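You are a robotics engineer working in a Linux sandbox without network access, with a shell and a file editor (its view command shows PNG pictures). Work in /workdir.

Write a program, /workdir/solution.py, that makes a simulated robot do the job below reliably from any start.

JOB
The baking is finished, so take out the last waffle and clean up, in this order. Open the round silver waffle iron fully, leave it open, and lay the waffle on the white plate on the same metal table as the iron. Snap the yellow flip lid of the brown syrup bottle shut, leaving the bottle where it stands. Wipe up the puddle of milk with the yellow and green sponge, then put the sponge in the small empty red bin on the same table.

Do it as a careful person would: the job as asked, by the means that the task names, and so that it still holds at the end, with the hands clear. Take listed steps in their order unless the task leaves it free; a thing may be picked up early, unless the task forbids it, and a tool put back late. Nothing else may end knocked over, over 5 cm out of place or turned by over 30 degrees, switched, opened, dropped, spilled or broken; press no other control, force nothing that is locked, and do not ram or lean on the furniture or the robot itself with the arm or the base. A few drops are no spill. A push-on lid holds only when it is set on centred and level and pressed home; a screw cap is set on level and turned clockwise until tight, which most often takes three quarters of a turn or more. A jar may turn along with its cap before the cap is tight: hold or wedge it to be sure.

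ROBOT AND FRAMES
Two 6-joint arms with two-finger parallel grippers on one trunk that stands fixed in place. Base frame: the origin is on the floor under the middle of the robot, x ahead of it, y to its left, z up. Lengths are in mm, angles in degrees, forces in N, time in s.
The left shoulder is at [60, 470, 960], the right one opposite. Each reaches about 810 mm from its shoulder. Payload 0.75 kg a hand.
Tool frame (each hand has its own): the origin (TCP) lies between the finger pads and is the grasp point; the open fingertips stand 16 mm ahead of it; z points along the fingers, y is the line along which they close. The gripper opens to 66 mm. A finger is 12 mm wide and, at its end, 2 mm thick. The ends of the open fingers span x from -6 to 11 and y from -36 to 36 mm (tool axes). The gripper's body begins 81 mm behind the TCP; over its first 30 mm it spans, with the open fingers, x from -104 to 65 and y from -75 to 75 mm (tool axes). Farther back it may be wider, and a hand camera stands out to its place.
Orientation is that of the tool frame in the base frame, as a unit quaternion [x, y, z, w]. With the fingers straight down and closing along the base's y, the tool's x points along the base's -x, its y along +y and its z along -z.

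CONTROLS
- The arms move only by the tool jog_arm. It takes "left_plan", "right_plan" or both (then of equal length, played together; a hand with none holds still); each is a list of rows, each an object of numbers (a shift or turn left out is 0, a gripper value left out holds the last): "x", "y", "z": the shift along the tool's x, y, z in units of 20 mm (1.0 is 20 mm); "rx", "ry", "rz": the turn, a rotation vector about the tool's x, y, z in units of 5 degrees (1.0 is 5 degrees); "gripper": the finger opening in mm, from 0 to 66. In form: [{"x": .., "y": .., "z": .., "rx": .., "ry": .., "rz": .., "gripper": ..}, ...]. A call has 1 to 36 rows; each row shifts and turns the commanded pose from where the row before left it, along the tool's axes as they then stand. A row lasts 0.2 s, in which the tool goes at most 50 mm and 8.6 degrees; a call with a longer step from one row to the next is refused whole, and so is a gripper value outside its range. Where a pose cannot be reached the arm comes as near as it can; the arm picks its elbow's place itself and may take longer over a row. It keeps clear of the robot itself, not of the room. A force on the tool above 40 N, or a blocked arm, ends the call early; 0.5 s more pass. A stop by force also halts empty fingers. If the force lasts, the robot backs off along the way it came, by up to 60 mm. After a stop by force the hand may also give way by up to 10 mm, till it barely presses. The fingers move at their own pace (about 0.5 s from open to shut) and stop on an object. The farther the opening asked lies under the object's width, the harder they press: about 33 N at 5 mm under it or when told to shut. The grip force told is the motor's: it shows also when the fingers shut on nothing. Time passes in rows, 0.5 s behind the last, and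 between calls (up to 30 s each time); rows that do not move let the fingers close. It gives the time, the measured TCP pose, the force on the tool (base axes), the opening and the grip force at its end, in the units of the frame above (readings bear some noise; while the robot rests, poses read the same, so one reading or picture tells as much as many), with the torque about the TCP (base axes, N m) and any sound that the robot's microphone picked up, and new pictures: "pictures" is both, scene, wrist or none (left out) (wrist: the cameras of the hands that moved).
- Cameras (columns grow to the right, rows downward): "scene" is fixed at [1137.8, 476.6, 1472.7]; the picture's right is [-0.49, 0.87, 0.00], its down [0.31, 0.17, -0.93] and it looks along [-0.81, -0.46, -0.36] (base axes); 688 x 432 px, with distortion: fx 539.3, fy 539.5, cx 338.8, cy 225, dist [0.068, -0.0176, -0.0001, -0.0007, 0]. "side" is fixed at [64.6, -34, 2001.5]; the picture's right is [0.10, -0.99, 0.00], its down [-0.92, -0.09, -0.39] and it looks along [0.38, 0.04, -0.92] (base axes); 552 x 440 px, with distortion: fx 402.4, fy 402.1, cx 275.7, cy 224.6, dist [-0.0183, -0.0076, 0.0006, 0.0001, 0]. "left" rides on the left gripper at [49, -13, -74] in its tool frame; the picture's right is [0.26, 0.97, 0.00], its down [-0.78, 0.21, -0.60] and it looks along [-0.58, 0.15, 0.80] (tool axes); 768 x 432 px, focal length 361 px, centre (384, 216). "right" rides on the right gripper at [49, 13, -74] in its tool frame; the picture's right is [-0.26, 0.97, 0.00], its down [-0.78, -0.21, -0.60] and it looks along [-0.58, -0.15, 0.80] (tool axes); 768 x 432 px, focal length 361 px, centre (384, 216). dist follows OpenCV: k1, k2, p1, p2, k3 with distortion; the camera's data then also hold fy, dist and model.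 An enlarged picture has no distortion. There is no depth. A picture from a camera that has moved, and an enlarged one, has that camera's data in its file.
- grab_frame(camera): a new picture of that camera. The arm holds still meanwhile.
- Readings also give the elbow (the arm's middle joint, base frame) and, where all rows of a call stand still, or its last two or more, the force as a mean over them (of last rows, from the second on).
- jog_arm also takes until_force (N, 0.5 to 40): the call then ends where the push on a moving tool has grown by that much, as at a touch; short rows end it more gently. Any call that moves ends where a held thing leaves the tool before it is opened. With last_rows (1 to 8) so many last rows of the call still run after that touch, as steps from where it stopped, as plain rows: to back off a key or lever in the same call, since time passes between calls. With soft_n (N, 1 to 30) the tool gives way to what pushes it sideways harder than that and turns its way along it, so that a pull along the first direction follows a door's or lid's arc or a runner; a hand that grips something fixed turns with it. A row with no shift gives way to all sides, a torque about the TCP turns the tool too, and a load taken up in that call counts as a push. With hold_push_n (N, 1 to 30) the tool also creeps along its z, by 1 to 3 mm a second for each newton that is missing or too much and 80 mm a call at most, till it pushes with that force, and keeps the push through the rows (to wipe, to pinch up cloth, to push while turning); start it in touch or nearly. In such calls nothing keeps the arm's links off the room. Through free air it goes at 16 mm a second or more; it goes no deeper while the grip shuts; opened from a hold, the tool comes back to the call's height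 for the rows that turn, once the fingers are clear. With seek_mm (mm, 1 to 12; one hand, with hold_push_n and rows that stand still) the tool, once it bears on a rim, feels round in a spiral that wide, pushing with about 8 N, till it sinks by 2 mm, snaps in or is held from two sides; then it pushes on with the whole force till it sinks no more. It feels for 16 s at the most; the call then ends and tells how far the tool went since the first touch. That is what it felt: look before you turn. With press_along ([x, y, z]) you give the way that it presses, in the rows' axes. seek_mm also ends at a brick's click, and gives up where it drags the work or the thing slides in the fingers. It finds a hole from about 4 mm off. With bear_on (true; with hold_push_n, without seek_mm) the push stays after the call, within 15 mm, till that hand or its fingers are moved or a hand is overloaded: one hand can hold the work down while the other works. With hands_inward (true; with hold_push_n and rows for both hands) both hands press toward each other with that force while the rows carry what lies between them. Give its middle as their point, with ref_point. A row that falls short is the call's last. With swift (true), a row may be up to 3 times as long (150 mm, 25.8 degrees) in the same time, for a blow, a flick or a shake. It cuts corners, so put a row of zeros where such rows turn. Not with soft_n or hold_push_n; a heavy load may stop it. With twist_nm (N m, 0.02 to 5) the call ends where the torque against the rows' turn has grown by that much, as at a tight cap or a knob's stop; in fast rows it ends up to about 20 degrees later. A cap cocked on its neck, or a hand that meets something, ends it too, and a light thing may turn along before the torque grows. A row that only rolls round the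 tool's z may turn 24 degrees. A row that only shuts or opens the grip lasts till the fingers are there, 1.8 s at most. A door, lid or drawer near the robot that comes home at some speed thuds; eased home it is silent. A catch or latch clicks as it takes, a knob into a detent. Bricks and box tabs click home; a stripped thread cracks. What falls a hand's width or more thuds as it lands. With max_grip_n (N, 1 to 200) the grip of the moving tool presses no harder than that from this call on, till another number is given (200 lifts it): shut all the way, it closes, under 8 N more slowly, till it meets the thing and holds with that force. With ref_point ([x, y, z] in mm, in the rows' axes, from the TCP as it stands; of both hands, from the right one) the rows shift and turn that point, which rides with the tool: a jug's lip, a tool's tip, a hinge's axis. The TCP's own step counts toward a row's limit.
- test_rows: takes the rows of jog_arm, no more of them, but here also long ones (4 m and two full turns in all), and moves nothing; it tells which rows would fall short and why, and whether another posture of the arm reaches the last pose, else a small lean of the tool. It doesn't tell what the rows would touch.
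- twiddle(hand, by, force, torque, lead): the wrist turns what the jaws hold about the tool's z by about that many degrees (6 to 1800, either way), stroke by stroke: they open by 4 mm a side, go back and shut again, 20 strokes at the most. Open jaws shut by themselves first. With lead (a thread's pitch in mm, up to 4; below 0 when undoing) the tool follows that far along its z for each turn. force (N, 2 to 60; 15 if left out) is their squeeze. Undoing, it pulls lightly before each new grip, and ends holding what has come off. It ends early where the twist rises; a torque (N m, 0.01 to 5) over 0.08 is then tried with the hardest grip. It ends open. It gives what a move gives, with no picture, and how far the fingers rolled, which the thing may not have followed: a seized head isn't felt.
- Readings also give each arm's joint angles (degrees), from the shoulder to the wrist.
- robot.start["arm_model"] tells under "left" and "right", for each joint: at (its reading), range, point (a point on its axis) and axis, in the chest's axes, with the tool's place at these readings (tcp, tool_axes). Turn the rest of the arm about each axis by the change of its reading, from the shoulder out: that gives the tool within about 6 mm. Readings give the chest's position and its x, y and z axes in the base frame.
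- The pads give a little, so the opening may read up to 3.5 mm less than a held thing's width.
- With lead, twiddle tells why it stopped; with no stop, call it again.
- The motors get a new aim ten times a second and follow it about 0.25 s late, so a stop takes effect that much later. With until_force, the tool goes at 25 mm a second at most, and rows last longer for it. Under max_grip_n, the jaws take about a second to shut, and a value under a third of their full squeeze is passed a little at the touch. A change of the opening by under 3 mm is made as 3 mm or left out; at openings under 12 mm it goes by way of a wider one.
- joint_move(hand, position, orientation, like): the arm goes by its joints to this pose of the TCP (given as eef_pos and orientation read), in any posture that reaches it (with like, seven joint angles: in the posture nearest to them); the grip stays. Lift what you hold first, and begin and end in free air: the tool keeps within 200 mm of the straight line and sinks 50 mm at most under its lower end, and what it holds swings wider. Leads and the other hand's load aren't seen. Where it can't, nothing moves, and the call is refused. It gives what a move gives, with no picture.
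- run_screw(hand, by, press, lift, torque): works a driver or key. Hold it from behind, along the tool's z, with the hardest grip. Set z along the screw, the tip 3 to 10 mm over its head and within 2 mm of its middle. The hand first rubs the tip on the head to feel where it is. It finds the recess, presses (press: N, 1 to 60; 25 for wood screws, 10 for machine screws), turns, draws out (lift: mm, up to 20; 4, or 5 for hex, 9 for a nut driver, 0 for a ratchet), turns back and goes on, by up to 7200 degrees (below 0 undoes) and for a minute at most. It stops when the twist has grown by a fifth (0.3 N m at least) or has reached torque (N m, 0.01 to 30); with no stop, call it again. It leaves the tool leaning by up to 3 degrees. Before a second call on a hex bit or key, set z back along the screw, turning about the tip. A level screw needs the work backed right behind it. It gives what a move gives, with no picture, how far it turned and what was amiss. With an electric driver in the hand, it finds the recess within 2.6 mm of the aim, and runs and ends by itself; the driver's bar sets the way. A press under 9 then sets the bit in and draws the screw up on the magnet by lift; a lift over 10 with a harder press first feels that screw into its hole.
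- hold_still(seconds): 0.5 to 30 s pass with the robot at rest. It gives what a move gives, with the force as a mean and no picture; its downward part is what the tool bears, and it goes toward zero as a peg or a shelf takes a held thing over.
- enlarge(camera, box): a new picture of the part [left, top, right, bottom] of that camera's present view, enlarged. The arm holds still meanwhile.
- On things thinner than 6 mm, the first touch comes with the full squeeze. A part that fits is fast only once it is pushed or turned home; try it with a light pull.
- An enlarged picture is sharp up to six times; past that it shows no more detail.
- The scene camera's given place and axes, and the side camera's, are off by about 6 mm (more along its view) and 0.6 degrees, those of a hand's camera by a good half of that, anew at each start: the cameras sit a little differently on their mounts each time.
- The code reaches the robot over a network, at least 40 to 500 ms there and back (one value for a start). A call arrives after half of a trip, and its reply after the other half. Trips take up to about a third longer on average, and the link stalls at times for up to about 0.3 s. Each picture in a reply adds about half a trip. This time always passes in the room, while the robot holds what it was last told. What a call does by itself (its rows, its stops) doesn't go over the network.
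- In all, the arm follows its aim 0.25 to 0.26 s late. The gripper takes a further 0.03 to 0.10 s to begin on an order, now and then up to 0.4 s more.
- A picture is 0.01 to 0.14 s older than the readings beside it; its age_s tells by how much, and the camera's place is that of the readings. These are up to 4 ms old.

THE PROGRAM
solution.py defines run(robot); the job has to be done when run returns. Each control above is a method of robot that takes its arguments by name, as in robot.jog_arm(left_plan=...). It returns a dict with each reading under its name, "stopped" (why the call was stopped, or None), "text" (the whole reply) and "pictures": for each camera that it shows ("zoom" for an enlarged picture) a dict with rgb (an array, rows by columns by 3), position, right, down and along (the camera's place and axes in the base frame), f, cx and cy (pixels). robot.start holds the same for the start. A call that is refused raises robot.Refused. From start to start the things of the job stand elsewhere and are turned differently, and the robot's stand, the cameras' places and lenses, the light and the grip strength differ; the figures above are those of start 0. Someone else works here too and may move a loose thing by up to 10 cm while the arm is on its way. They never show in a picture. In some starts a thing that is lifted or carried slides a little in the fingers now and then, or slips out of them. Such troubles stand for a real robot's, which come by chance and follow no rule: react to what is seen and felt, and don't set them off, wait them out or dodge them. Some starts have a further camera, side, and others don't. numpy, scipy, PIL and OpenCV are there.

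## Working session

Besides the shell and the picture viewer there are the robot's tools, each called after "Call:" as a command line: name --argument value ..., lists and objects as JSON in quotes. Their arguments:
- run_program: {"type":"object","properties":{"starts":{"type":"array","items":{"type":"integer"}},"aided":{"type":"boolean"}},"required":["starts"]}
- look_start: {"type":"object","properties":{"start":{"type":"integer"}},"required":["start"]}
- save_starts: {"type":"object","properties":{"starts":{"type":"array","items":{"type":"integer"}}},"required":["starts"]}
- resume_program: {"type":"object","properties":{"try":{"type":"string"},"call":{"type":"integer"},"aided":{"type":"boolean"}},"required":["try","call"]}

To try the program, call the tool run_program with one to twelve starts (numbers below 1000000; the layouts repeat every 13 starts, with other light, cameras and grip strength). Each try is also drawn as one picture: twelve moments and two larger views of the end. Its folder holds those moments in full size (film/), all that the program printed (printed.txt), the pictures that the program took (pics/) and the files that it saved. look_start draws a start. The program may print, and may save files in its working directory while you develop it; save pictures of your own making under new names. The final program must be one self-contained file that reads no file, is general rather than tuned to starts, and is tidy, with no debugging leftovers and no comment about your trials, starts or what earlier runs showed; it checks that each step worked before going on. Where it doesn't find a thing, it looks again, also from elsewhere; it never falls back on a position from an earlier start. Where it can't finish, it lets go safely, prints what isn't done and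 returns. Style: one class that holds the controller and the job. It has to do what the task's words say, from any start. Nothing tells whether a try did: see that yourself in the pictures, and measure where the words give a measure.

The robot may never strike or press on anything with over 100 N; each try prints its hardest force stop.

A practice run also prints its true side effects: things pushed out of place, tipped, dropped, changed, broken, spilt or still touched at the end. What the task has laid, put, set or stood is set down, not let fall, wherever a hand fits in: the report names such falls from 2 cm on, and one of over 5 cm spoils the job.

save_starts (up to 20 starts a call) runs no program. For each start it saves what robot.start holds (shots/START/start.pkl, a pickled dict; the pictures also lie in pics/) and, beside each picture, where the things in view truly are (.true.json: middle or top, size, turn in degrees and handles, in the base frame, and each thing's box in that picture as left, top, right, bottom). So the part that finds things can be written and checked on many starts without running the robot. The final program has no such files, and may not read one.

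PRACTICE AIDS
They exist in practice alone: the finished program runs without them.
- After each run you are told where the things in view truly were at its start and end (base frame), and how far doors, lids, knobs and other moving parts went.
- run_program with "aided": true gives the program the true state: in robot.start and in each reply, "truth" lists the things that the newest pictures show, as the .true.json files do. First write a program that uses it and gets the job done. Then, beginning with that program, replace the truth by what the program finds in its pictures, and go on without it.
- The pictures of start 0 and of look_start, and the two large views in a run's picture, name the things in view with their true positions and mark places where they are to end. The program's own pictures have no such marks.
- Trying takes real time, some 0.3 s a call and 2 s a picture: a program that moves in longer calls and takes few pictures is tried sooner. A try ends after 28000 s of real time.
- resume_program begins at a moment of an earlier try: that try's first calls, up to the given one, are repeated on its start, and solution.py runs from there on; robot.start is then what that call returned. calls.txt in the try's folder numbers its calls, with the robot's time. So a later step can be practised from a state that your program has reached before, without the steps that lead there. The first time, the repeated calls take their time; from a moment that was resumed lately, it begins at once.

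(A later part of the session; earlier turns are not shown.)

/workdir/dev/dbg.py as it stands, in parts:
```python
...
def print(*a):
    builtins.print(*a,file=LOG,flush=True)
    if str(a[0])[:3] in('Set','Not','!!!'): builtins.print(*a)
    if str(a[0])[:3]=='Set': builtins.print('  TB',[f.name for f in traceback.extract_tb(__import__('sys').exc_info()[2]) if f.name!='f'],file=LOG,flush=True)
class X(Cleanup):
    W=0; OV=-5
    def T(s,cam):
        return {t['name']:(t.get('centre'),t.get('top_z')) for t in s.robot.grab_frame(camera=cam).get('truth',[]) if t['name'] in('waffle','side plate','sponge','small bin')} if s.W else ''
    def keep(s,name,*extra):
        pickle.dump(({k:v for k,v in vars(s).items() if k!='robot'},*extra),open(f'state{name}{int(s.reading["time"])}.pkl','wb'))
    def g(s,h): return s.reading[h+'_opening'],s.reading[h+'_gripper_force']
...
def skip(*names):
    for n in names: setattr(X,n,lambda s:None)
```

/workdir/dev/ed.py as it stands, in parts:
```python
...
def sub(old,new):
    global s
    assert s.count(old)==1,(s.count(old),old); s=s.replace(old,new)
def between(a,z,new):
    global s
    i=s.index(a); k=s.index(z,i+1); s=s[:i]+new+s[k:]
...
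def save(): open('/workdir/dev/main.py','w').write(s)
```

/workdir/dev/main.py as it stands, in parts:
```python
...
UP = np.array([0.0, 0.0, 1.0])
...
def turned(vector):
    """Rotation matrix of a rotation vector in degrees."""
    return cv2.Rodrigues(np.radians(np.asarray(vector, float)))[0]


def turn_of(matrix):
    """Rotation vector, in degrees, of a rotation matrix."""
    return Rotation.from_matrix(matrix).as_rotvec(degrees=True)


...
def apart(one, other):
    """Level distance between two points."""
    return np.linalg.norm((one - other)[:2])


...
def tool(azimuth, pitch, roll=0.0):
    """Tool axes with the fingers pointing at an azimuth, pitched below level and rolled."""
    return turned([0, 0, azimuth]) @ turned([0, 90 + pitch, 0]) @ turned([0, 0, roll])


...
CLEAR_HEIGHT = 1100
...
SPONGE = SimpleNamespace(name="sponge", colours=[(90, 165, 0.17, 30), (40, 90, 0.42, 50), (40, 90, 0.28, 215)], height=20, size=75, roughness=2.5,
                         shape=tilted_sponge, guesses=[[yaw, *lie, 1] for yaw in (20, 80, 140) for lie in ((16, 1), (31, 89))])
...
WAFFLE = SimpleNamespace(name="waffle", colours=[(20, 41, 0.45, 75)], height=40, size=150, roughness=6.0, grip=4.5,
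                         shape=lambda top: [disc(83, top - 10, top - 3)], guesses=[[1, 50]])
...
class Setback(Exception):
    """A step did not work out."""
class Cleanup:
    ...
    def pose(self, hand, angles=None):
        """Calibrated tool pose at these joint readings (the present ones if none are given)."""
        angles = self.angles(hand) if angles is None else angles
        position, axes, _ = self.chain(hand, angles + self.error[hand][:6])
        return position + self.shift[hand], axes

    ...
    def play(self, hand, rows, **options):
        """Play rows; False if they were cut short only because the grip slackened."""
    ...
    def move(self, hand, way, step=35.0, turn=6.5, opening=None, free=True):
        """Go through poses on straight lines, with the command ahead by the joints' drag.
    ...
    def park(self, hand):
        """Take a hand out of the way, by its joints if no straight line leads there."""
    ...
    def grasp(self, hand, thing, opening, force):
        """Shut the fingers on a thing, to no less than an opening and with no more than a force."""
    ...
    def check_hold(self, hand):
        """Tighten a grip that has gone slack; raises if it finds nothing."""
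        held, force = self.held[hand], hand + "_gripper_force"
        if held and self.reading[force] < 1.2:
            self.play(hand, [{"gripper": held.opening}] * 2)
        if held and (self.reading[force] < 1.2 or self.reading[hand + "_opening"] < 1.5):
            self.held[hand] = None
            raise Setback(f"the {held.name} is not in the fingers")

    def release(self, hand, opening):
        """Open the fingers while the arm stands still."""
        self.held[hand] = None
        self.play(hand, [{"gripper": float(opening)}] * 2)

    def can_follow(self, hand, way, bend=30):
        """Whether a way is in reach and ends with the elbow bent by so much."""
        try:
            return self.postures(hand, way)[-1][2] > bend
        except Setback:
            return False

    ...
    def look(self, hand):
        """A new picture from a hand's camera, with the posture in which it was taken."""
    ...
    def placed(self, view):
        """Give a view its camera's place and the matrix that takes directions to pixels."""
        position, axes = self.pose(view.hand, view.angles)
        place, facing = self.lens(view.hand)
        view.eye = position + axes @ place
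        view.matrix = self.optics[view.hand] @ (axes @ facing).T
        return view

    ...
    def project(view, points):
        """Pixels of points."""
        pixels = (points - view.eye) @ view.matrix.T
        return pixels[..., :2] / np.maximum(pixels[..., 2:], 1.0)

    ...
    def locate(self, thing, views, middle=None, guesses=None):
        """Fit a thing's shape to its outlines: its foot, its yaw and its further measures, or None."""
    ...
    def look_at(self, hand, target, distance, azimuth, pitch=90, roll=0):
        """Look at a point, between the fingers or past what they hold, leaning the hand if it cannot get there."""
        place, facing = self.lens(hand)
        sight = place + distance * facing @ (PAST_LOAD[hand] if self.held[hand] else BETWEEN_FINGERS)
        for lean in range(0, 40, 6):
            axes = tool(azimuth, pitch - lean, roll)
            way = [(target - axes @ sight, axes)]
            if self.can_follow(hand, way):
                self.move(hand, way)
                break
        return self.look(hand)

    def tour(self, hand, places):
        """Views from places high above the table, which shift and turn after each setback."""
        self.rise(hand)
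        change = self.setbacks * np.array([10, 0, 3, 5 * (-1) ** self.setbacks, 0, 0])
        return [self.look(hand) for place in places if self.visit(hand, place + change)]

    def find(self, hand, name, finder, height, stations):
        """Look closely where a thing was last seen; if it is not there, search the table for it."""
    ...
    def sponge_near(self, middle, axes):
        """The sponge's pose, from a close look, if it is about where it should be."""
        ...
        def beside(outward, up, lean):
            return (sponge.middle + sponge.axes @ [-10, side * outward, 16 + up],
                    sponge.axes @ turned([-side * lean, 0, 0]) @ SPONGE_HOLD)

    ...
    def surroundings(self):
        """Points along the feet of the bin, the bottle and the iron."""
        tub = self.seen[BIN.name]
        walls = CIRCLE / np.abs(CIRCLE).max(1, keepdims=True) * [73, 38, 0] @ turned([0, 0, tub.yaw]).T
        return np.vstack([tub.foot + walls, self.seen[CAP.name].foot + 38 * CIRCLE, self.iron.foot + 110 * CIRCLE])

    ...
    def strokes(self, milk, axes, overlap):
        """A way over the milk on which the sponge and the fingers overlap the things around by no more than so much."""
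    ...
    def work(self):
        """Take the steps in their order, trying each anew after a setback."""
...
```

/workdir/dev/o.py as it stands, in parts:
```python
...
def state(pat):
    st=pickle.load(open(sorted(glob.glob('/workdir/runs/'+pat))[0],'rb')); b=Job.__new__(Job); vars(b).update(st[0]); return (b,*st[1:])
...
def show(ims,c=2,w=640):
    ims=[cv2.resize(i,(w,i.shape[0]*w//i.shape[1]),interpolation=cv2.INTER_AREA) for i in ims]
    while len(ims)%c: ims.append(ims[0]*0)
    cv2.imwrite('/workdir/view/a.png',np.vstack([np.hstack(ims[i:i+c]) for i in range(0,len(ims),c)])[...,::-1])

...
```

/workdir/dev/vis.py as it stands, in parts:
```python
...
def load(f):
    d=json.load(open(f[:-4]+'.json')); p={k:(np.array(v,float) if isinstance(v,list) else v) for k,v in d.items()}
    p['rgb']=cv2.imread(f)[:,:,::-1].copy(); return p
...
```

```bash
cd /workdir; sed -n 760,1130p dev/main.py
```

```text
        self.reach("right", tip, [(end + 30 * UP - 8 * heading(iron.yaw), axes),
                                  (end + 45 * UP - 100 * heading(iron.yaw + 30), axes)], step=15)
        self.park("right")
        if not self.lid_is_open():
            self.park("left")
            raise Setback("the waffle iron's lid is not open")

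    def lid_is_open(self):
        """Whether the lid's dark inside shows where it stands when it leans on its stop."""
        self.visit("left", SURVEY["left"][1])
        view = self.look_at("left", self.iron.foot + 90 * UP, 300, -60, 75, -10)
        ring = self.iron.hinge + (85 * CIRCLE - [116, 0, 0]) @ (turned([0, 0, self.iron.yaw]) @ turned([0, 104, 0])).T
        pixels = np.float32(self.project(view, ring))[None]
        share = cv2.remap(self.dark(view, 0.45), pixels, None, cv2.INTER_NEAREST, borderValue=1).mean()
        return share > 0.85

    def lead_tip(self, middle, azimuth, steps, **options):
        """Lead the left hand's lower fingertip through steps of (inward, up, pitch, opening) about a point."""
        for inward, up, pitch, opening in steps:
            way = [(middle + inward * heading(azimuth) + up * UP, tool(azimuth, pitch, -90))]
            self.reach("left", fingertip(opening), way, **{"step": 5, "turn": 2.5, "opening": opening, **options})

    def notch_of(self, view, waffle, near):
        """Azimuth, close to a given one, that leads into the waffle through a notch, and the radius there."""
        edge = self.outline(WAFFLE, view, waffle.foot + waffle.measures[0] * UP)
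        inward = waffle.foot - self.at_height(view, edge, self.table + waffle.measures[0] - 5)
        radii = np.hypot(inward[:, 0], inward[:, 1])
        aside = (azimuth_of(inward.T) - near + 180) % 360 - 180
        best = np.argmin(np.where(np.abs(aside) < 20, radii, np.inf))
        return near + aside[best], radii[best]

    def draw_over_rim(self, middle, azimuth, radius):
        """Pinch the waffle's edge and draw it out over the iron's rim; gives where its middle is then."""
        lead = partial(self.lead_tip, middle, azimuth)
        lead([(-radius - 8, 60, 42, 40), (-radius - 8, 24, 55, 40)], step=25)
        self.settle("left")
        lead([(-radius - 4, -2, 55, 40), (-66, -3, 55, 40), (-56, -2, 42, 40), (-56, -2, 42, 29), (-56, -2, 42, 19)], free=False)
        self.grasp("left", WAFFLE, 0, WAFFLE.grip)
        lead([(-58, 16, 42, 0), (-80, 24, 44, 0), (-136, 24, 48, 0)])
        self.release("left", 18)
        lead([(-139, 17, 50, 38), (-146, 9, 50, 66)], free=False)
        return middle - 67 * heading(azimuth)

    def lift_waffle(self, middle):
        """Take a deep hold of the waffle where it hangs over, and lift it."""
        lead = partial(self.lead_tip, middle, self.bearing("left", middle) - 16)
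        lead([(-93, -8, 42, 66), (-59, -8, 42, 66)])
        lead([(-58, -1, 42, 48), (-57, 7, 42, 32), (-57, 12, 42, 19)], free=False)
        self.grasp("left", WAFFLE, 0, WAFFLE.grip)
        lead([(-52, 60, 42, 0), (-44, 138, 42, 0)], step=10)

    def pinch_waffle(self, waffle):
        """Lift a waffle that does not lie in the iron by its near edge."""
        azimuth = self.bearing("left", waffle.foot) - 16
        top = (waffle.top - waffle.foot) @ turned([0, 0, azimuth])
        strip = top[np.abs(top[:, 1]) < 7]
        near = strip[:, 0].min()
        underside = max(np.median(strip[strip[:, 0] < near + 16, 2]) - 12, 2)
        lead = partial(self.lead_tip, waffle.foot + near * heading(azimuth) + underside * UP, azimuth)
        lead([(-10, 90, 45, 40), (-8, 26, 45, 40)], step=25)
        self.settle("left")
        lead([(-5, 0, 45, 40), (8, 0, 45, 40), (8, 0, 45, 29), (8, 0, 45, 19)], free=False)
        self.grasp("left", WAFFLE, 0, WAFFLE.grip)
        lead([(11, 20, 42, 0)])
        lead([(20, 70, 42, 0), (43, 150, 42, 0)], step=10)

    def lay_waffle(self, plate, shallow):
        """Set the waffle's far edge on the plate, lower the rest and draw the finger out from under it.

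        For a hold that is shallower than a deep one by so much, the fingers keep that much farther out and higher.
        """
        lead = partial(self.lead_tip, plate, self.bearing("left", plate) - 18)
        arc = [(2, 170, 2), (2, 125, 2), (-18, 95, 1.4), (-42, 60, 0.6), (-53, 30, 0), (-53, 19, 0.2)]
        lead([(inward - shallow, up + share * shallow, 42, 0) for inward, up, share in arc], step=9)
        self.release("left", 18)
        lead([(-57 - shallow, 14, 45, 34), (-70, 15, 55, 34), (-84, 20, 62, 34), (-98, 29, 62, 34), (-115, 70, 55, 34)], free=False)
        lead([(-120, 150, 60, 66)], step=25)

    def find_waffle(self):
        """The waffle as it lies now."""
        return self.find("left", WAFFLE.name, self.waffle_in, 30, [(330, -20, 85), (320, -65, 75, -10)])

    def is_served(self, waffle):
        """Whether the waffle lies flat in the middle of the plate."""
        self.seen[PLATE] = plate = self.plate_in(waffle.views) or self.seen[PLATE]
        return bool(plate) and apart(waffle.foot, plate.foot) < 30 and np.percentile(waffle.top[:, 2], 90) < self.table + 40

    def take_waffle(self, waffle):
        """Lift the waffle from where it lies; gives by how much the hold is shallower than a deep one."""
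        low, high = np.percentile(waffle.top[:, 2], [10, 90]) - self.table
        if low < 44 or high > 60:
            self.pinch_waffle(waffle)
            return 10
        close = self.look_at("left", waffle.foot + 56 * UP, 230, -55, 60, -70)
        fit = self.locate(WAFFLE, [waffle.views[-1], close], waffle.foot + 54 * UP)
        if not fit:
            raise Setback("the waffle's outline is not clear")
        middle = fit.foot + 40 * UP
        self.lift_waffle(self.draw_over_rim(middle, *self.notch_of(close, fit, self.bearing("left", middle))))
        return 0

    def serve_waffle(self):
        """Take the waffle, look for the plate past it, and lay it there."""
        waffle = self.find_waffle()
        if not (self.setbacks and self.is_served(waffle)):
            shallow = self.take_waffle(waffle)
            self.seen[WAFFLE.name] = plate = self.find("left", PLATE, self.plate_in, PLATE_RIM, [(400, -62, 62, -90)])
            self.lay_waffle(plate.foot, shallow)
            waffle = self.find_waffle()
            if not self.is_served(waffle):
                raise Setback("the waffle does not lie on the plate")
        self.park("left")

    # -------------------------------------------------------------------- bottle

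    def press_lid(self, cap):
        """Swing the bottle's lid down with the shut fingers and press it; whether it clicked."""
        back, axes, tip = heading(cap.yaw), tool((cap.yaw + 60) % 180 - 60, 90), fingertip(0)
        angle = max(cap.measures[0], 15)

        def on_lid(angle):
            swing = turned(angle * np.cross(UP, back))
            return cap.foot + (19 + min(angle / 8, 5)) * back + 167 * UP + swing @ (7.3 * UP - 28 * back)

        behind = on_lid(angle + 20) + 14 * back
        self.reach("right", tip, [(behind + 70 * UP, axes), (behind, axes)], opening=0, step=20)
        self.settle("right")
        self.sounds = ""
        self.reach("right", tip, [(on_lid(part), axes) for part in np.linspace(angle, 14, 5)], step=4, free=False)
        for depth in (0, 5, 10, 16, 23):
            if "click" not in self.sounds:
                self.reach("right", tip, [(on_lid(0) - depth * UP, axes)], step=3, free=False)
        self.reach("right", tip, [(on_lid(0) + 15 * UP, axes)], step=4, free=False)
        self.reach("right", tip, [(on_lid(0) + 80 * UP, axes)], opening=66)
        return "click" in self.sounds

    def shut_bottle(self):
        """Snap the bottle's lid shut."""
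        find = partial(self.find, "right", CAP.name, partial(self.locate, CAP), CAP.height)
        clicked = self.press_lid(find([(200, 10, 80), (170, 70, 88)]))
        if find([(170, 70, 88), (200, 10, 80)]).measures[0] > (12 if clicked else 0):
            raise Setback("the bottle's lid did not snap shut")

    # -------------------------------------------------------------------- sponge

    def sponge_pose(self, fit, near):
        """A fitted sponge's middle, its axes (along, across and up; the first near an azimuth), width and height."""
        height, roll, pitch = fit.measures
        quarters, halves = round(roll / 90), round((near - fit.yaw) / 180)
        axes = turned([0, 0, fit.yaw]) @ turned([0, pitch, 0]) @ turned([roll - 90 * quarters, 0, 0]) @ turned([0, 0, 180 * halves])
        flat, middle = quarters % 2 == 0, fit.foot + height * UP
        across, up = (62.5, 32.0) if flat else (32.0, 62.5)
        return SimpleNamespace(middle=middle, foot=middle - up / 2 * axes[:, 2], axes=axes, flat=flat, width=across, height=up)

    def sponge_near(self, middle, axes):
        """The sponge's pose, from a close look, if it is about where it should be."""
        yaw, pitch, roll = Rotation.from_matrix(axes).as_euler("ZYX", degrees=True)
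        guess = [yaw, middle[2] - self.table, roll + (1 if self.sponge.flat else 91), pitch + 1]
        view = self.look("right")
        view.hidden = self.fingers["right"]
        fit = self.locate(SPONGE, [view], middle, [guess])
        sponge = fit and self.sponge_pose(fit, yaw)
        if not sponge or sponge.flat != self.sponge.flat or np.linalg.norm(sponge.middle - middle) > 18 \
                or np.linalg.norm(turn_of(axes.T @ sponge.axes)) > 20:
            raise Setback("the sponge is not where it should be")
        return sponge

    def lead_sponge(self, feet, axes, **options):
        """Move the right hand so that the foot of a sponge in its fingers goes through places."""
        way = [(foot + axes @ [-10, 0, self.sponge.height - 20], axes @ SPONGE_HOLD) for foot in feet]
        self.reach("right", fingertip(0), way, **options)

    def straddle(self, sponge):
        """Get the fingertips, which barely span the sponge, past its edges: one pushes it while the other comes down."""
        side = np.sign(sponge.axes[:, 1] @ (sponge.middle - self.iron.foot))

        def beside(outward, up, lean):
            return (sponge.middle + sponge.axes @ [-10, side * outward, 16 + up],
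                    sponge.axes @ turned([-side * lean, 0, 0]) @ SPONGE_HOLD)

        self.reach("right", fingertip(66 * side), [beside(38, 8, 13), beside(38, -3.5, 13)], step=4, turn=3)
        self.settle("right")
        self.reach("right", fingertip(66 * side), [beside(32.5, -3.5, 13), beside(26, -3.5, 0)], step=2, turn=2, free=False)
        return self.sponge_near(sponge.middle - 8 * side * sponge.axes[:, 1], sponge.axes)

    def take_sponge(self):
        """Grasp the sponge across its width, or across its thickness if it stands on its side, and lift it."""
        fit = self.find("right", SPONGE.name, partial(self.locate, SPONGE), SPONGE.height, [(280, 0, 85), (280, 70, 85)])
        self.sponge = sponge = self.sponge_pose(fit, 30)
        self.lead_sponge([sponge.foot + 70 * UP, sponge.foot + 34 * sponge.axes[:, 2]], sponge.axes, opening=66, step=15)
        sponge = self.sponge_near(sponge.middle, sponge.axes)
        if sponge.flat:
            sponge = self.straddle(sponge)
        self.lead_sponge([sponge.foot], sponge.axes, step=3, free=False)
        self.sponge_near(sponge.middle, sponge.axes)
        self.grasp("right", SPONGE, 0.76 * sponge.width, 12)
        self.lead_sponge([sponge.foot + 22 * UP], sponge.axes, step=6)
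        held = self.sponge_near(sponge.middle + 18 * UP, sponge.axes)
        if abs(turn_of(sponge.axes.T @ held.axes)[0]) > 9 + 4 * self.setbacks:
            raise Setback("the sponge sits askew in the fingers")

    def shed_sponge(self):
        """Open the fingers; a sponge that stays wedged in them is squeezed until it rolls over and comes free."""
        for _ in range(4):
            self.release("right", 66)
            self.play("right", [{"gripper": 22}] * 10, max_grip_n=20)
            if self.reading["right_gripper_force"] < 1.5:
                break

    def find_bin(self, stations):
        """The bin as it stands now."""
        return self.find("right", BIN.name, partial(self.locate, BIN), BIN.height, stations)

    def surroundings(self):
        """Points along the feet of the bin, the bottle and the iron."""
        tub = self.seen[BIN.name]
        walls = CIRCLE / np.abs(CIRCLE).max(1, keepdims=True) * [73, 38, 0] @ turned([0, 0, tub.yaw]).T
        return np.vstack([tub.foot + walls, self.seen[CAP.name].foot + 38 * CIRCLE, self.iron.foot + 110 * CIRCLE])

    def carry_sponge(self, place, axes):
        """Carry the sponge to above a place: low if the way is free, else above the bin's rim."""
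        position, facing = self.pose("right")
        way = np.linspace(position, place, 20)[:, None]
        free = np.linalg.norm((way - self.surroundings())[..., :2], axis=2).min() > 50
        height = 22 if free and position[2] < self.table + 100 else 90
        level = np.r_[position[:2], self.table + self.sponge.height + height - 5]
        self.move("right", [(level, facing)])
        self.lead_sponge([place + height * UP], axes)

    def strokes(self, milk, axes, overlap):
        """A way over the milk on which the sponge and the fingers overlap the things around by no more than so much."""
        milk, around, half = milk @ axes, self.surroundings() @ axes, self.sponge.width / 2
        middle = (milk.min(0) + milk.max(0)) / 2
        spots = middle + np.mgrid[-70:71:2, -70:71:2, 0:1].reshape(3, -1).T
        gaps = (around - spots[:, None])[..., :2]
        at_sponge = np.all(np.abs(gaps) + overlap < [46, half], -1)
        at_fingers = np.all(np.abs(gaps + [30, 0]) + overlap < [18, half + 17], -1)
        clear = spots[~np.any(at_sponge | at_fingers, 1)]
        x, y, _ = np.maximum(np.ptp(milk, axis=0) / 2 - [30, half - 18, 0], [16, 26, 0])
        loop = [[-x, 0, 0], [-x, y, 0], [x, y, 0], [x, 0, 0], [x, -y, 0], [-x - 35, -y - 8, 0]]
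        corners = middle + (loop + loop[:1] + loop[3:] + loop[-2::-1])
        way = np.vstack([np.linspace(a, b, int(apart(a, b) / 19) + 1, endpoint=False) for a, b in zip(corners, corners[1:])])
        return (clear[KDTree(clear).query(way)[1]] if len(clear) else way) @ axes.T

    def wipe_up(self):
        """Wipe over the puddle until no milk is seen; marks that outlast three wipes are taken for the table's own."""
        if self.puddle is None:
            self.puddle = self.puddle_in(self.tour("right", SURVEY["right"][:7]))
        if self.puddle is None:
            raise Setback("the puddle was not found")
        self.find_bin([(320, 10, 85)])
        self.take_sponge()
        axes, milk, middle = turned([0, 0, self.iron.yaw + 74]), self.puddle, self.puddle.mean(0)
        for depth in (5, 7, 9):
            way = self.strokes(milk, axes, self.OV + 2 * (depth - 5))
            self.carry_sponge(way[0], axes)
            self.lead_sponge([way[0] + 20 * UP], axes, step=10)
            self.lead_sponge(way - depth * UP, axes, step=7, free=False)
            self.rise("right")
            views = [self.look_at("right", middle, 470, azimuth) for azimuth in (60, 25, -10)]
            left = self.milk_left_in(views)
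            if len(left) < 13:
                return
            milk = np.vstack([self.puddle, left])
        puddle = self.puddle_in(views)
        if puddle is not None and apart(puddle.mean(0), middle) < 50:
            raise Setback("the milk is still there")

    def sponge_in_bin(self):
        """Whether the sponge shows through the bin's opening, and only there, from two sides."""
        tub = self.find_bin([(280, 70), (280, 0)])
        for view in tub.views:
            edge = self.at_height(view, self.outline(SPONGE, view, tub.foot + 36 * UP), self.table + 54)
            inside = np.all(np.abs((edge - tub.foot) @ turned([0, 0, tub.yaw]))[:, :2] < [82, 48], 1)
            if inside.sum() < max(20, 0.9 * len(inside)):
                return False
        return True

    def bin_sponge(self):
        """Lower the sponge into the bin end first, since the open fingers do not fit in beside it."""
        if not self.held["right"]:
            if self.sponge_in_bin():
                return
            self.take_sponge()
        tub = self.find_bin([(450, -10), (450, 25), (450, 60)])
        axes, floor = turned([0, 0, along(tub.yaw)]), tub.foot + 4 * UP
        self.carry_sponge(tub.foot, axes)
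        self.lead_sponge([floor + 64 * UP], axes, step=6)
        self.settle("right")
        if self.sponge.flat:
            self.lead_sponge([floor + 50 * UP], axes @ turned([0, 19, 0]), step=5, turn=3, free=False)
            for height, opening in ((33, 55), (35, 60), (40, 66)):
                self.lead_sponge([floor + height * UP], axes @ turned([0, 33, 0]), step=5, turn=3, free=False)
                self.release("right", opening)
            self.shed_sponge()
        else:
            self.lead_sponge([floor + 2 * UP], axes, step=5, free=False)
            self.release("right", 44)
        self.rise("right")
        self.release("right", 66)
        if not self.sponge_in_bin():
            raise Setback("the sponge is not in the bin")

    # ------------------------------------------------------------------- the job

    def let_go(self, hand):
        """Set what a hand holds back where it was taken, free the fingers and take the hand out of the way."""
        if self.held[hand]:
            (here, facing), (there, axes) = self.pose(hand), self.held[hand].pose
            height = there[2] + min(10 + 2 * apart(here, there), 100)
            with suppress(Setback):
                self.move(hand, [(np.r_[here[:2], max(here[2], height)], facing), (np.r_[there[:2], height], axes),
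                                 (there, axes)], step=8, turn=4, free=False)
        self.release(hand, 66 if hand == "right" else 40)
        position, axes = self.pose(hand)
        if hand == "right" and self.sponge and position[2] < self.table + 50:
            self.move(hand, [(position + 25 * UP, axes)], step=4, free=False)
            self.shed_sponge()
        if hand == "left" and position[2] < CLEAR_HEIGHT - 120:
            with suppress(Setback):
                self.lead_tip(self.where(hand, fingertip(40)), azimuth_of(axes[:, 2]),
                              [(-16, 1, 58, 40), (-28, 16, 65, 40), (-45, 45, 65, 40)], free=False)
        self.rise(hand)
        self.release(hand, 66)
        self.park(hand)

    def work(self):
        """Take the steps in their order, trying each anew after a setback."""
        steps = [("looking around", self.look_around),
                 ("opening the waffle iron", self.open_iron),
                 ("laying the waffle on the plate", self.serve_waffle),
                 ("shutting the bottle", self.shut_bottle),
                 ("wiping up the milk", self.wipe_up),
                 ("putting the sponge in the bin", self.bin_sponge)]
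        troubles = (Setback, self.robot.Refused, ValueError)
        while steps and self.setbacks < 5:
            name, step = steps[0]
            try:
                step()
                steps, self.setbacks = steps[1:], 0
            except troubles as trouble:
                print(f"Setback in {name}: {trouble}")
                self.setbacks += 1
                for hand in HANDS:
                    with suppress(*troubles):
                        self.let_go(hand)
        for hand in HANDS:
            with suppress(*troubles):
                self.park(hand)
        if steps:
            print("Not done: " + ", ".join(name for name, _ in steps))


def run(robot):
    """Do the job."""
    Cleanup(robot).work()
```

```bash
cd /workdir; cat dev/e14.py; cat dev/o.py; cat dev/dview.py; cat dev/strad.py; cat dev/ed.py; cat dev/full.py; ls runs/049_start124/*.pkl | grep state
```

```text
def run(robot):
    s=X(robot); s.look_around(); s.open_iron()
    old=X.lead_tip; n=[0]
    def lt(s,m,az,st,**k):
        if st[0][:2]==(-58,16) and n[0]<2:
            n[0]+=1; old(s,m,az,st[:1],**k); s.reading.update(robot.hold_still(seconds=2)); P(s,'hold',*s.g('left')); s.check_hold('left'); raise Setback('test')
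        old(s,m,az,st,**k)
    X.lead_tip=lt
    skip('look_around','open_iron','shut_bottle'); s.work()
    c=s.iron.foot+[-95,-185,0]
    s.keep('Z',[s.look_at('right',c,230,a,90) for a in (70,20)]); s.park('right')
import sys,glob,pickle,os,builtins
import numpy as np,cv2
os.chdir('/tmp')
src=open('/workdir/dev/main.py').read()+'\nJob=Cleanup'
exec(src)
np.set_printoptions(precision=1,suppress=True,linewidth=200)
def state(pat):
    st=pickle.load(open(sorted(glob.glob('/workdir/runs/'+pat))[0],'rb')); b=Job.__new__(Job); vars(b).update(st[0]); return (b,*st[1:])
def view(run,t): return pickle.load(open(glob.glob(f'/workdir/runs/{run}*/view{t:07.1f}.pkl')[0],'rb'))
def show(ims,c=2,w=640):
    ims=[cv2.resize(i,(w,i.shape[0]*w//i.shape[1]),interpolation=cv2.INTER_AREA) for i in ims]
    while len(ims)%c: ims.append(ims[0]*0)
    cv2.imwrite('/workdir/view/a.png',np.vstack([np.hstack(ims[i:i+c]) for i in range(0,len(ims),c)])[...,::-1])

def hid(s,v,held=False):
    v.hidden=s.fingers[v.hand]
    if held:
        dark = cv2.medianBlur(v.rgb.max(2), 5) < 0.25 * np.percentile(v.rgb, 98)
        v.hidden = cv2.dilate(np.uint8(dark) | s.coloured(v, SPONGE.colours), np.ones((11, 11))) > 0
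    return v
def ov(s,thing,v,mid):
    im=v.rgb.copy(); im[v.hidden]=im[v.hidden]//2+np.uint8([0,0,60])
    for p in s.outline(thing,v,mid): cv2.circle(im,tuple(map(int,p)),1,(0,255,255),-1)
    return im
exec(open('/workdir/dev/o.py').read())
ims=[]
for f in sorted(sum([glob.glob('/workdir/runs/'+p+'/stateD*') for p in sys.argv[1:]],[])):
    s,V=state(f[14:])[:2]; left=s.milk_left_in(V)
    y0=int((620+s.iron.foot[1]-260)/2)
    crop=lambda a:cv2.resize(a[y0:y0+80,70:150],(240,240),interpolation=cv2.INTER_LINEAR)
    L=[s.from_above(v,v.rgb,.5) for v in V]
    r=np.array([s.relief([v]) for v in V]); r=np.nansum(r,0)/np.maximum(np.isfinite(r).sum(0),1)-(np.isfinite(r).sum(0)==0)
    im=cv2.cvtColor(np.uint8(np.clip(crop(r*1200+160),0,255)),cv2.COLOR_GRAY2RGB)
    for p in left: cv2.circle(im,(int((p[0]-300)*1.5)+1,int((p[1]+620-2*y0)*1.5)+1),1,(255,0,0),-1)
    cv2.putText(im,f[23:36],(5,15),0,.5,(255,255,0)); ims.append(im)
show(ims,5,240)
exec(open('/workdir/dev/o.py').read())
import re
for d in sorted(sum([glob.glob('/workdir/runs/'+p) for p in sys.argv[1:]],[])):
    s=state(d[14:]+'/state*')[0]; s.sponge=SimpleNamespace(flat=True); out=[]
    for f in sorted(glob.glob(d+'/view*.pkl')):
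        if float(f[-11:-4])<70: continue
        v=pickle.load(open(f,'rb'))
        if v.hand!='right' or v.hidden is None: continue
        p,ax=s.pose('right',v.angles); tip=p+ax@fingertip(0)
        if tip[2]>s.table+40 or (v.hidden!=s.fingers['right']).any(): continue
        A=ax@SPONGE_HOLD.T; yaw=azimuth_of(A[:,0]); m=np.r_[(tip+10*A[:,0])[:2],s.table+16]
        fit=s.locate(SPONGE,[v],m,[[yaw,16,1,1]])
        if not fit: continue
        sp=s.sponge_pose(fit,yaw); t=(tip-sp.middle)@sp.axes; r=turn_of(sp.axes.T@A)
        out.append('y%+.1f z%+.1f roll%+.0f yaw%+.0f'%(t[1],t[2]-16,r[0],r[2]))
    for k in range(0,len(out),2): print(d[14:],' -> '.join(out[k:k+2]),s.error['right'][6:9] if k==0 else '')
s=open('/workdir/dev/main.py').read()
def sub(old,new):
    global s
    assert s.count(old)==1,(s.count(old),old); s=s.replace(old,new)
def between(a,z,new):
    global s
    i=s.index(a); k=s.index(z,i+1); s=s[:i]+new+s[k:]
import atexit,sys
def save(): open('/workdir/dev/main.py','w').write(s)
def run(robot):
    X(robot).work()
runs/049_start124/stateA94.pkl
runs/049_start124/stateD508.pkl
runs/049_start124/stateI133.pkl
runs/049_start124/stateL358.pkl
runs/049_start124/stateW140.pkl
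runs/049_start124/stateW200.pkl
runs/049_start124/stateW261.pkl
runs/049_start124/stateW351.pkl
runs/049_start124/stateZ578.pkl
```

```bash
cd /workdir; cat > /tmp/z1.py <<'E'
exec(open('/workdir/dev/o.py').read())
ims=[]
for n in (124,127,131,132):
    s,V=state(f'049_start{n}/stateZ*')[:2]
    ims.append(V[0].rgb)
show(ims,2,700)
E
python3 /tmp/z1.py
```

```text
(no output)
```

View /workdir/view/a.png

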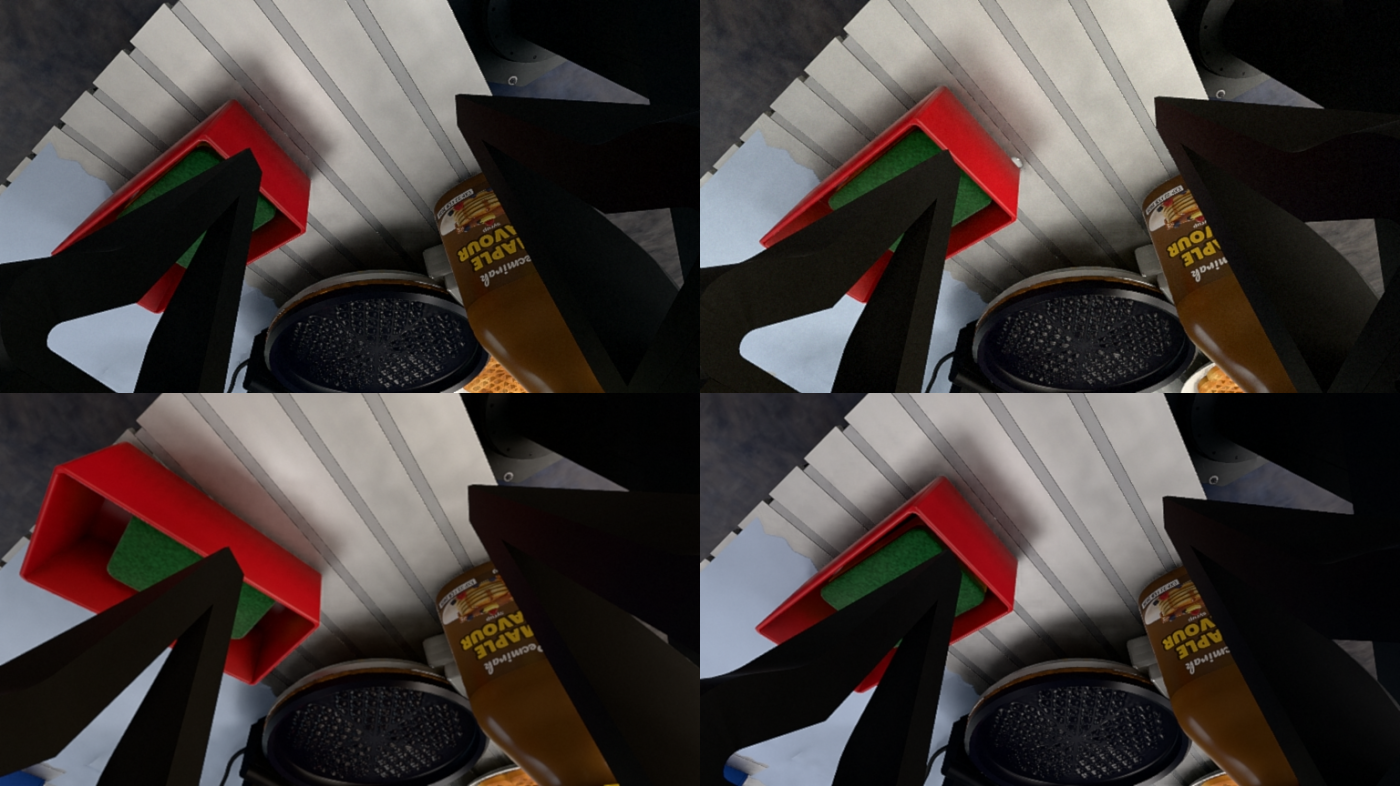

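```bash
cd /workdir; cat > /tmp/z1.py <<'E'
exec(open('/workdir/dev/o.py').read())
ims=[]
for n in (127,124):
    s,V=state(f'049_start{n}/stateZ*')[:2]
    c=s.puddle.mean(0)
    for v in V:
        g=np.stack(np.meshgrid(np.arange(-80,80,.33),np.arange(80,-80,-.33),0.0),-1)[:,:,0]+c
        im=cv2.remap(v.rgb,np.float32(s.project(v,g)),None,cv2.INTER_CUBIC)
        hull=cv2.convexHull(np.int32(((s.puddle-c)[:,:2]*[1,-1]+80)/.33))
        cv2.polylines(im,[hull],True,(0,255,0),1)
        ims.append(im)
    s0=state(f'049_start{n}/stateA*')[0]
    vs=[pickle.load(open(f,'rb')) for f in sorted(glob.glob(f'/workdir/runs/049_start{n}/view*.pkl'))[:3]]
    v=s0.placed(vs[2]); ims.append(cv2.remap(v.rgb,np.float32(s.project(v,g)),None,cv2.INTER_CUBIC))
show(ims,3,440)
E
python3 /tmp/z1.py; grep -n "milk\|bin" runs/049_start127/log.txt | tail
```

```text
5:106 bin [ 503.4 -359.1  852.7] 0 []
44:392 bin [ 503.1 -358.5  852.7] 0 []
61:476 milk 0
62:488 bin [ 502.3 -358.2  852.7] 0 []
69:532 bin [ 503.6 -358.1  852.7] 180 []
```

View /workdir/view/a.png

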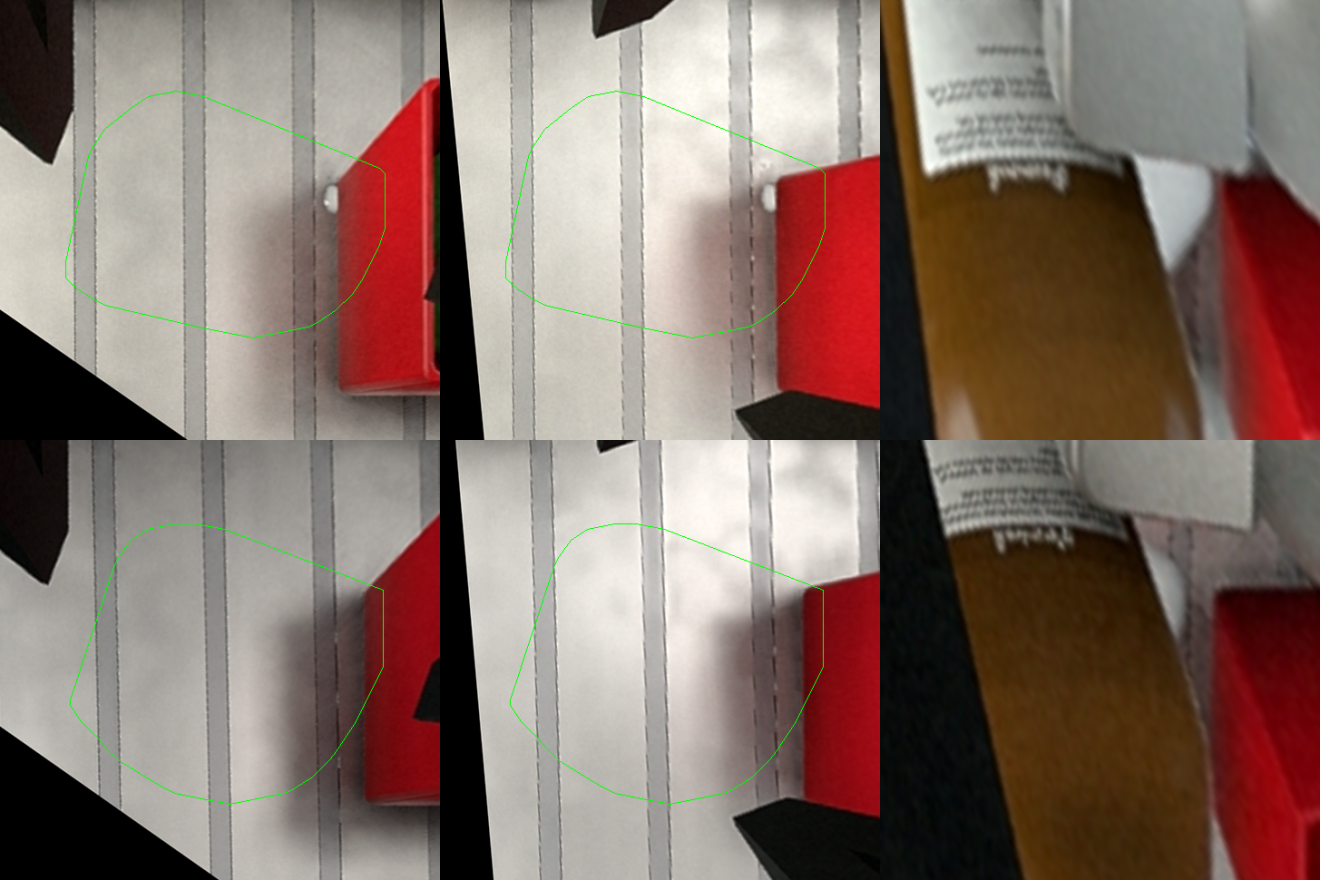

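```bash
cd /workdir; python3 dev/strad.py '047*' '048*' '049*'; cat runs/049_start125/log.txt | sed -n '/bin \[/,$p' | tail -n +30 | head -60
```

```text
047_start115 y+1.2 z-0.2 roll-1 yaw+2 -> y-0.4 z-18.0 roll-1 yaw+2 [-1.   2.8  3.2]
047_start116 y+0.5 z-2.7 roll-0 yaw+1 -> y+0.2 z-20.8 roll-0 yaw+0 [-2.3 -1.4 -1.9]
047_start117 y+0.9 z-4.4 roll-0 yaw+4 -> y-0.0 z-20.0 roll-1 yaw+1 [ 1.  -0.3  5.4]
047_start118 y-1.3 z-0.5 roll-1 yaw-3 -> y-0.6 z-16.9 roll-1 yaw-1 [-6.  -0.5  2.7]
047_start119 y+0.9 z-3.5 roll-1 yaw+4 -> y+0.3 z-20.7 roll-1 yaw+1 [-4.7 -5.6  5. ]
047_start120 y+1.0 z-2.9 roll-0 yaw+4 -> y-0.0 z-20.6 roll-0 yaw+0 [-0.4 -4.  -2.4]
048_start121 y+0.9 z-2.5 roll-0 yaw+4 -> y+1.4 z-17.4 roll-2 yaw+3 [-5.4 -1.4  3. ]
048_start122 y+0.2 z-2.5 roll-0 yaw+2 -> y-0.1 z-18.8 roll-0 yaw-0 [ 1.5 -0.5 -0.4]
048_start123 y+0.9 z-0.8 roll-0 yaw+1 -> y-0.7 z-18.5 roll+0 yaw-1 [-4.6 -0.1  9.2]
048_start124 y+0.8 z-1.6 roll+0 yaw+5 -> y+1.5 z-17.8 roll-4 yaw+4 [-0.  -1.7 -5.3]
048_start125 y-0.7 z-3.1 roll+0 yaw-1 -> y-0.6 z-17.9 roll-0 yaw-0 [-2.3 -0.9  2.7]
048_start126 y+0.7 z-1.7 roll-0 yaw+2 -> y-0.9 z-19.6 roll-1 yaw-2 [-1.8 -0.2 -0. ]
048_start128 y+1.1 z-2.9 roll-0 yaw+5 -> y+0.6 z-22.0 roll-6 yaw+4 [-0.2  0.4 -3.2]
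048_start129 y+1.2 z-1.9 roll-1 yaw+3 -> y-0.1 z-20.2 roll-0 yaw+0 [ 0.3 -3.6  2.3]
048_start130 y+1.0 z-3.6 roll-0 yaw+4 -> y-0.5 z-21.6 roll-0 yaw-0 [ 4.3  1.9 -1.4]
048_start131 y-1.3 z-2.4 roll+0 yaw-3 -> y+0.1 z-19.3 roll-2 yaw-0 [-4.6 -1.9  8.3]
048_start131 y-1.1 z-3.4 roll-0 yaw-3 -> y-0.5 z-20.6 roll-1 yaw-3 
048_start131 y-1.2 z-4.3 roll+0 yaw-4 -> y-1.1 z-18.7 roll-3 yaw-2 
048_start131 y-1.2 z-4.6 roll-0 yaw-3 -> y-0.0 z-21.4 roll-1 yaw-1 
048_start131 y-1.0 z-4.2 roll+0 yaw-3 -> y+0.1 z-19.7 roll-0 yaw-2 
048_start132 y+0.8 z-5.1 roll-0 yaw+4 -> y+0.4 z-20.9 roll+1 yaw+1 [ 1.6 -2.4 -0.1]
049_start124 y+1.2 z-1.4 roll-0 yaw+3 -> y-0.0 z-22.3 roll-15 yaw+2 [ 0.3 -1.7 -6.1]
049_start124 y+0.6 z-4.8 roll-1 yaw+6 -> y+0.3 z-20.4 roll+0 yaw+1 
049_start125 y+1.7 z-0.4 roll-0 yaw+3 -> y+0.1 z-21.8 roll-15 yaw+1 [-2.2 -1.2  2.2]
049_start127 y-1.8 z-2.1 roll-1 yaw-6 -> y-1.2 z-17.6 roll-0 yaw-1 [ 1.7 -1.7 -6. ]
049_start131 y-1.4 z-1.2 roll-0 yaw-4 -> y-0.2 z-18.5 roll-3 yaw-1 [-4.4 -2.   8.2]
049_start132 y+1.0 z-2.2 roll-0 yaw+3 -> y+0.3 z-18.4 roll-0 yaw+1 [ 1.7 -2.3 -0.3]
264 W [-146    9   50   66] [-147.1   -0.3    6.5] 65.9 0.1 
269 W [-59  -8  42  66] [-60.3  -0.9 -10.6] 65.9 0.0 
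272 W [-57  12  42  19] [-61.4  -0.1   9.4] 27.7 0.3 
276 grasp 8.6 5.0
280 W [-44 138  42   0] [-49.4   0.2 134.5] 8.2 4.4 
284 plate 1 [388.  134.  851.3]
296 W [-53.  19.  42.   0.] [-57.3   2.4  16.6] 8.2 4.3 
306 W [-115   70   55   34] [-117.5   -0.6   70.8] 34.3 0.0 
308 W [-120  150   60   66] [-121.9   -0.4  150.7] 65.9 0.0 
314 waffletop [383.8 134.9 851.3] [20. 22. 22.]
314 plate 2 [386.  134.  851.3]
324 bin [ 507.4 -310.2  851.3] 1 []
331 sponge [ 372.1 -362.   851.3] 1 [16.8  3.  -1.1]
335 S [ 371.8 -362.9  886.1] [ 359.3 -365.   899.7] 65.9 0.0 
336 sponge [ 370.9 -361.9  851.3] 1 [18.4 -0.4  1.6]
336 off [-1.2  0.2  1.6] [-3.4  2.7 -0.6]
343 sponge [ 372.2 -356.7  851.3] -2 [18.  -0.5  1.5]
343 off [ 1.4 -2.9 -0.3] [-0.1 -0.2 -2.8]
345 S [ 371.8 -356.9  853.3] [ 362.8 -356.9  867.4] 65.9 0.1 
346 sponge [ 371.9 -358.9  851.3] -3 [21.6 14.5 -1.9]
346 off [-0.3 -2.2  3.6] [15.1 -3.4 -0.1]
350 grasp 48.4 4.1
352 left-stop 47.6 1.7 
354 S [ 371.8 -356.9  875.3] [ 362.1 -356.8  886.3] 47.6 1.5 
355 sponge [ 371.8 -362.5  851.3] -3 [30.  35.7  1.3]
Setback in wiping up the milk: the sponge is not where it should be
  TB ['work', 'wipe_up', 'take_sponge', 'sponge_near']
370 left-stop 21.4 5.6 
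380 left-stop 22.2 4.7 
384 left-stop 22.2 4.7 
394 bin [ 507.2 -310.5  851.3] 181 []
400 sponge [378.4  85.2 851.3] 87 [74.4  6.7  0.9]
407 sponge None
426 sponge None
442 sponge None
Setback in wiping up the milk: the sponge was not found
  TB ['work', 'wipe_up', 'take_sponge', 'find']
454 bin [ 507.  -310.5  851.3] 1 []
470 sponge None
486 sponge None
503 sponge None
Setback in wiping up the milk: the sponge was not found
  TB ['work', 'wipe_up', 'take_sponge', 'find']
514 bin [ 507.6 -310.6  851.3] 1 []
530 sponge None
546 sponge None
563 sponge None
Setback in wiping up the milk: the sponge was not found
  TB ['work', 'wipe_up', 'take_sponge', 'find']
575 bin [ 507.2 -310.3  851.3] 1 []
592 sponge None
608 sponge None
624 sponge None
Setback in wiping up the milk: the sponge was not found
  TB ['work', 'wipe_up', 'take_sponge', 'find']
Not done: wiping up the milk, putting the sponge in the bin
```

```bash
cd /workdir; cp dev/main.py dev/old/main_049.py; cat > /tmp/p.py <<'E'
exec(open('/workdir/dev/ed.py').read())
between('    def strokes(self','    def wipe_up',
'''    def strokes(self, milk, axes):
        """A way over the milk that keeps clear of the things around, but for dabs straight at what stands ahead."""
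        milk, around, half = milk @ axes, self.surroundings() @ axes, self.sponge.width / 2
        middle = (milk.min(0) + milk.max(0)) / 2
        spots = middle + np.mgrid[-70:71:2, -70:71:2, 0:1].reshape(3, -1).T
        gaps = (around - spots[:, None])[..., :2]
        at_sponge = np.all(np.abs(gaps) < [51, half + 5], -1)
        at_fingers = np.all(np.abs(gaps + [30, 0]) < [23, half + 22], -1)
        clear = spots[~np.any(at_sponge | at_fingers, 1)]
        x, y, _ = np.maximum(np.ptp(milk, axis=0) / 2 - [30, half - 18, 0], [16, 26, 0])
        loop = [[-x, 0, 0], [-x, y, 0], [x, y, 0], [x, 0, 0], [x, -y, 0], [-x - 35, -y - 8, 0]]
        corners, way = middle + (loop + loop[:1] + loop[3:] + loop[-2::-1]), []
        for lap, (start, end) in enumerate(zip(corners, corners[1:])):
            for wanted in np.linspace(start, end, int(apart(start, end) / 19) + 1, endpoint=False):
                spot = clear[np.linalg.norm(clear - wanted, axis=1).argmin()] if len(clear) else wanted
                dab = lap < len(loop) and wanted[0] - spot[0] > 3
                way += [spot, spot + [7, 0, 0], spot + [7, 0, 0], spot] if dab else [spot]
        return way @ axes.T

''')
sub('way = self.strokes(milk, axes, self.OV + 2 * (depth - 5))','way = self.strokes(milk, axes)')
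sub('''            if self.reading["right_gripper_force"] < 1.5:
                break
''','''            if self.reading["right_gripper_force"] < 1.5:
                return
        self.release("right", 66)
''')
sub('[beside(38, 8, 13), beside(38, -3.5, 13)]','[beside(38, 8, 15), beside(38, -6, 15)]')
sub('[beside(32.5, -3.5, 13), beside(26, -3.5, 0)]','[beside(32.5, -6, 15), beside(25, -6, 0)]')
sub('''        self.sponge_near(sponge.middle, sponge.axes)
        self.grasp("right", SPONGE, 0.76 * sponge.width, 12)
        self.lead_sponge([sponge.foot + 22 * UP], sponge.axes, step=6)
        held = self.sponge_near(sponge.middle + 18 * UP, sponge.axes)
        if abs(turn_of(sponge.axes.T @ held.axes)[0]) > 9 + 4 * self.setbacks:
            raise Setback("the sponge sits askew in the fingers")
''','''        self.check_seat(sponge.middle, sponge.axes)
        self.grasp("right", SPONGE, 0.76 * sponge.width, 12)
        self.lead_sponge([sponge.foot + 22 * UP], sponge.axes, step=6)
        self.check_seat(sponge.middle + 18 * UP, sponge.axes)
''')
sub('''    def lead_sponge(self''','''    def check_seat(self, middle, axes):
        """Raises if the sponge is not between the fingers, or has rolled there."""
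        if abs(turn_of(axes.T @ self.sponge_near(middle, axes).axes)[0]) > 9 + 4 * self.setbacks:
            raise Setback("the sponge sits askew in the fingers")

    def lead_sponge(self''')
sub('''    def sponge_pose(self''','''    def sponge_in(self, views):
        """The sponge's fit, or None if there is none or it lies on the waffle, whose colour is much like it."""
        fit = self.locate(SPONGE, views)
        return fit if fit and apart(fit.foot, self.seen[WAFFLE.name].foot) > 120 else None

    def sponge_pose(self''')
sub('fit = self.find("right", SPONGE.name, partial(self.locate, SPONGE), SPONGE.height','fit = self.find("right", SPONGE.name, self.sponge_in, SPONGE.height')
between('        for lean in range(0, 40, 6):','    def tour','''        lowest = (target - tool(azimuth, pitch, roll) @ sight)[2]
        for lean in range(0, 40, 6):
            axes = tool(azimuth, pitch - lean, roll)
            here, there = self.pose(hand)[0], target - axes @ sight
            there[2] = max(there[2], lowest)
            way = [(there, axes)]
            if apart(here, there) > 150 and there[2] < CLEAR_HEIGHT:
                way.insert(0, (np.r_[there[:2], CLEAR_HEIGHT], axes))
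            if self.can_follow(hand, way):
                self.move(hand, way)
                break
        return self.look(hand)

''')
between('        held, force = self.held[hand], hand + "_gripper_force"','    def release','''        held = self.held[hand]
        for _ in range(3):
            if not held or (self.reading[hand + "_gripper_force"] > 1.2 and self.reading[hand + "_opening"] > 1.5):
                return
            self.play(hand, [{"gripper": held.opening}] * 2)
        self.held[hand] = None
        raise Setback(f"the {held.name} is not in the fingers")

''')
save()
E
python3 /tmp/p.py; sed -i 's/W=0; OV=-5/W=0/' dev/dbg.py
cat > dev/e15.py <<'E'
def run(robot):
    s=X(robot); skip('open_iron','serve_waffle'); s.work()
    c=s.iron.foot+[-95,-185,0]
    s.keep('Z',[s.look_at('right',c,230,a,90) for a in (70,20)]); s.park('right')
E
dev/mk e15; python3 - <<'E'
exec(open('/workdir/dev/o.py').read())
import time
s=state('049_start127/stateD*')[0]
t=time.time(); w=s.strokes(s.puddle,turned([0,0,s.iron.yaw+74])); print(time.time()-t,len(w)); print(np.round(w[:,:2]).astype(int).tolist())
E
```

```text
0.07817530632019043 85
[[381, -349], [373, -347], [360, -343], [346, -340], [350, -326], [356, -326], [358, -319], [358, -319], [356, -326], [374, -322], [376, -316], [376, -316], [374, -322], [381, -320], [383, -313], [383, -313], [381, -320], [381, -320], [383, -313], [383, -313], [381, -320], [381, -320], [383, -313], [383, -313], [381, -320], [381, -328], [382, -322], [382, -322], [381, -328], [381, -335], [383, -328], [383, -328], [381, -335], [381, -349], [383, -343], [383, -343], [381, -349], [382, -362], [383, -355], [383, -355], [382, -362], [382, -377], [384, -370], [384, -370], [382, -377], [381, -399], [383, -393], [383, -393], [381, -399],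 [381, -385], [383, -378], [383, -378], [381, -385], [382, -377], [384, -370], [384, -370], [382, -377], [382, -362], [383, -355], [383, -355], [382, -362], [381, -349], [381, -335], [381, -320], [381, -320], [381, -328], [381, -335], [381, -349], [382, -362], [382, -377], [381, -399], [382, -377], [382, -362], [381, -349], [381, -335], [381, -328], [381, -320], [381, -320], [381, -320], [374, -322], [356, -326], [350, -326], [346, -340], [360, -343], [373, -347]]
```

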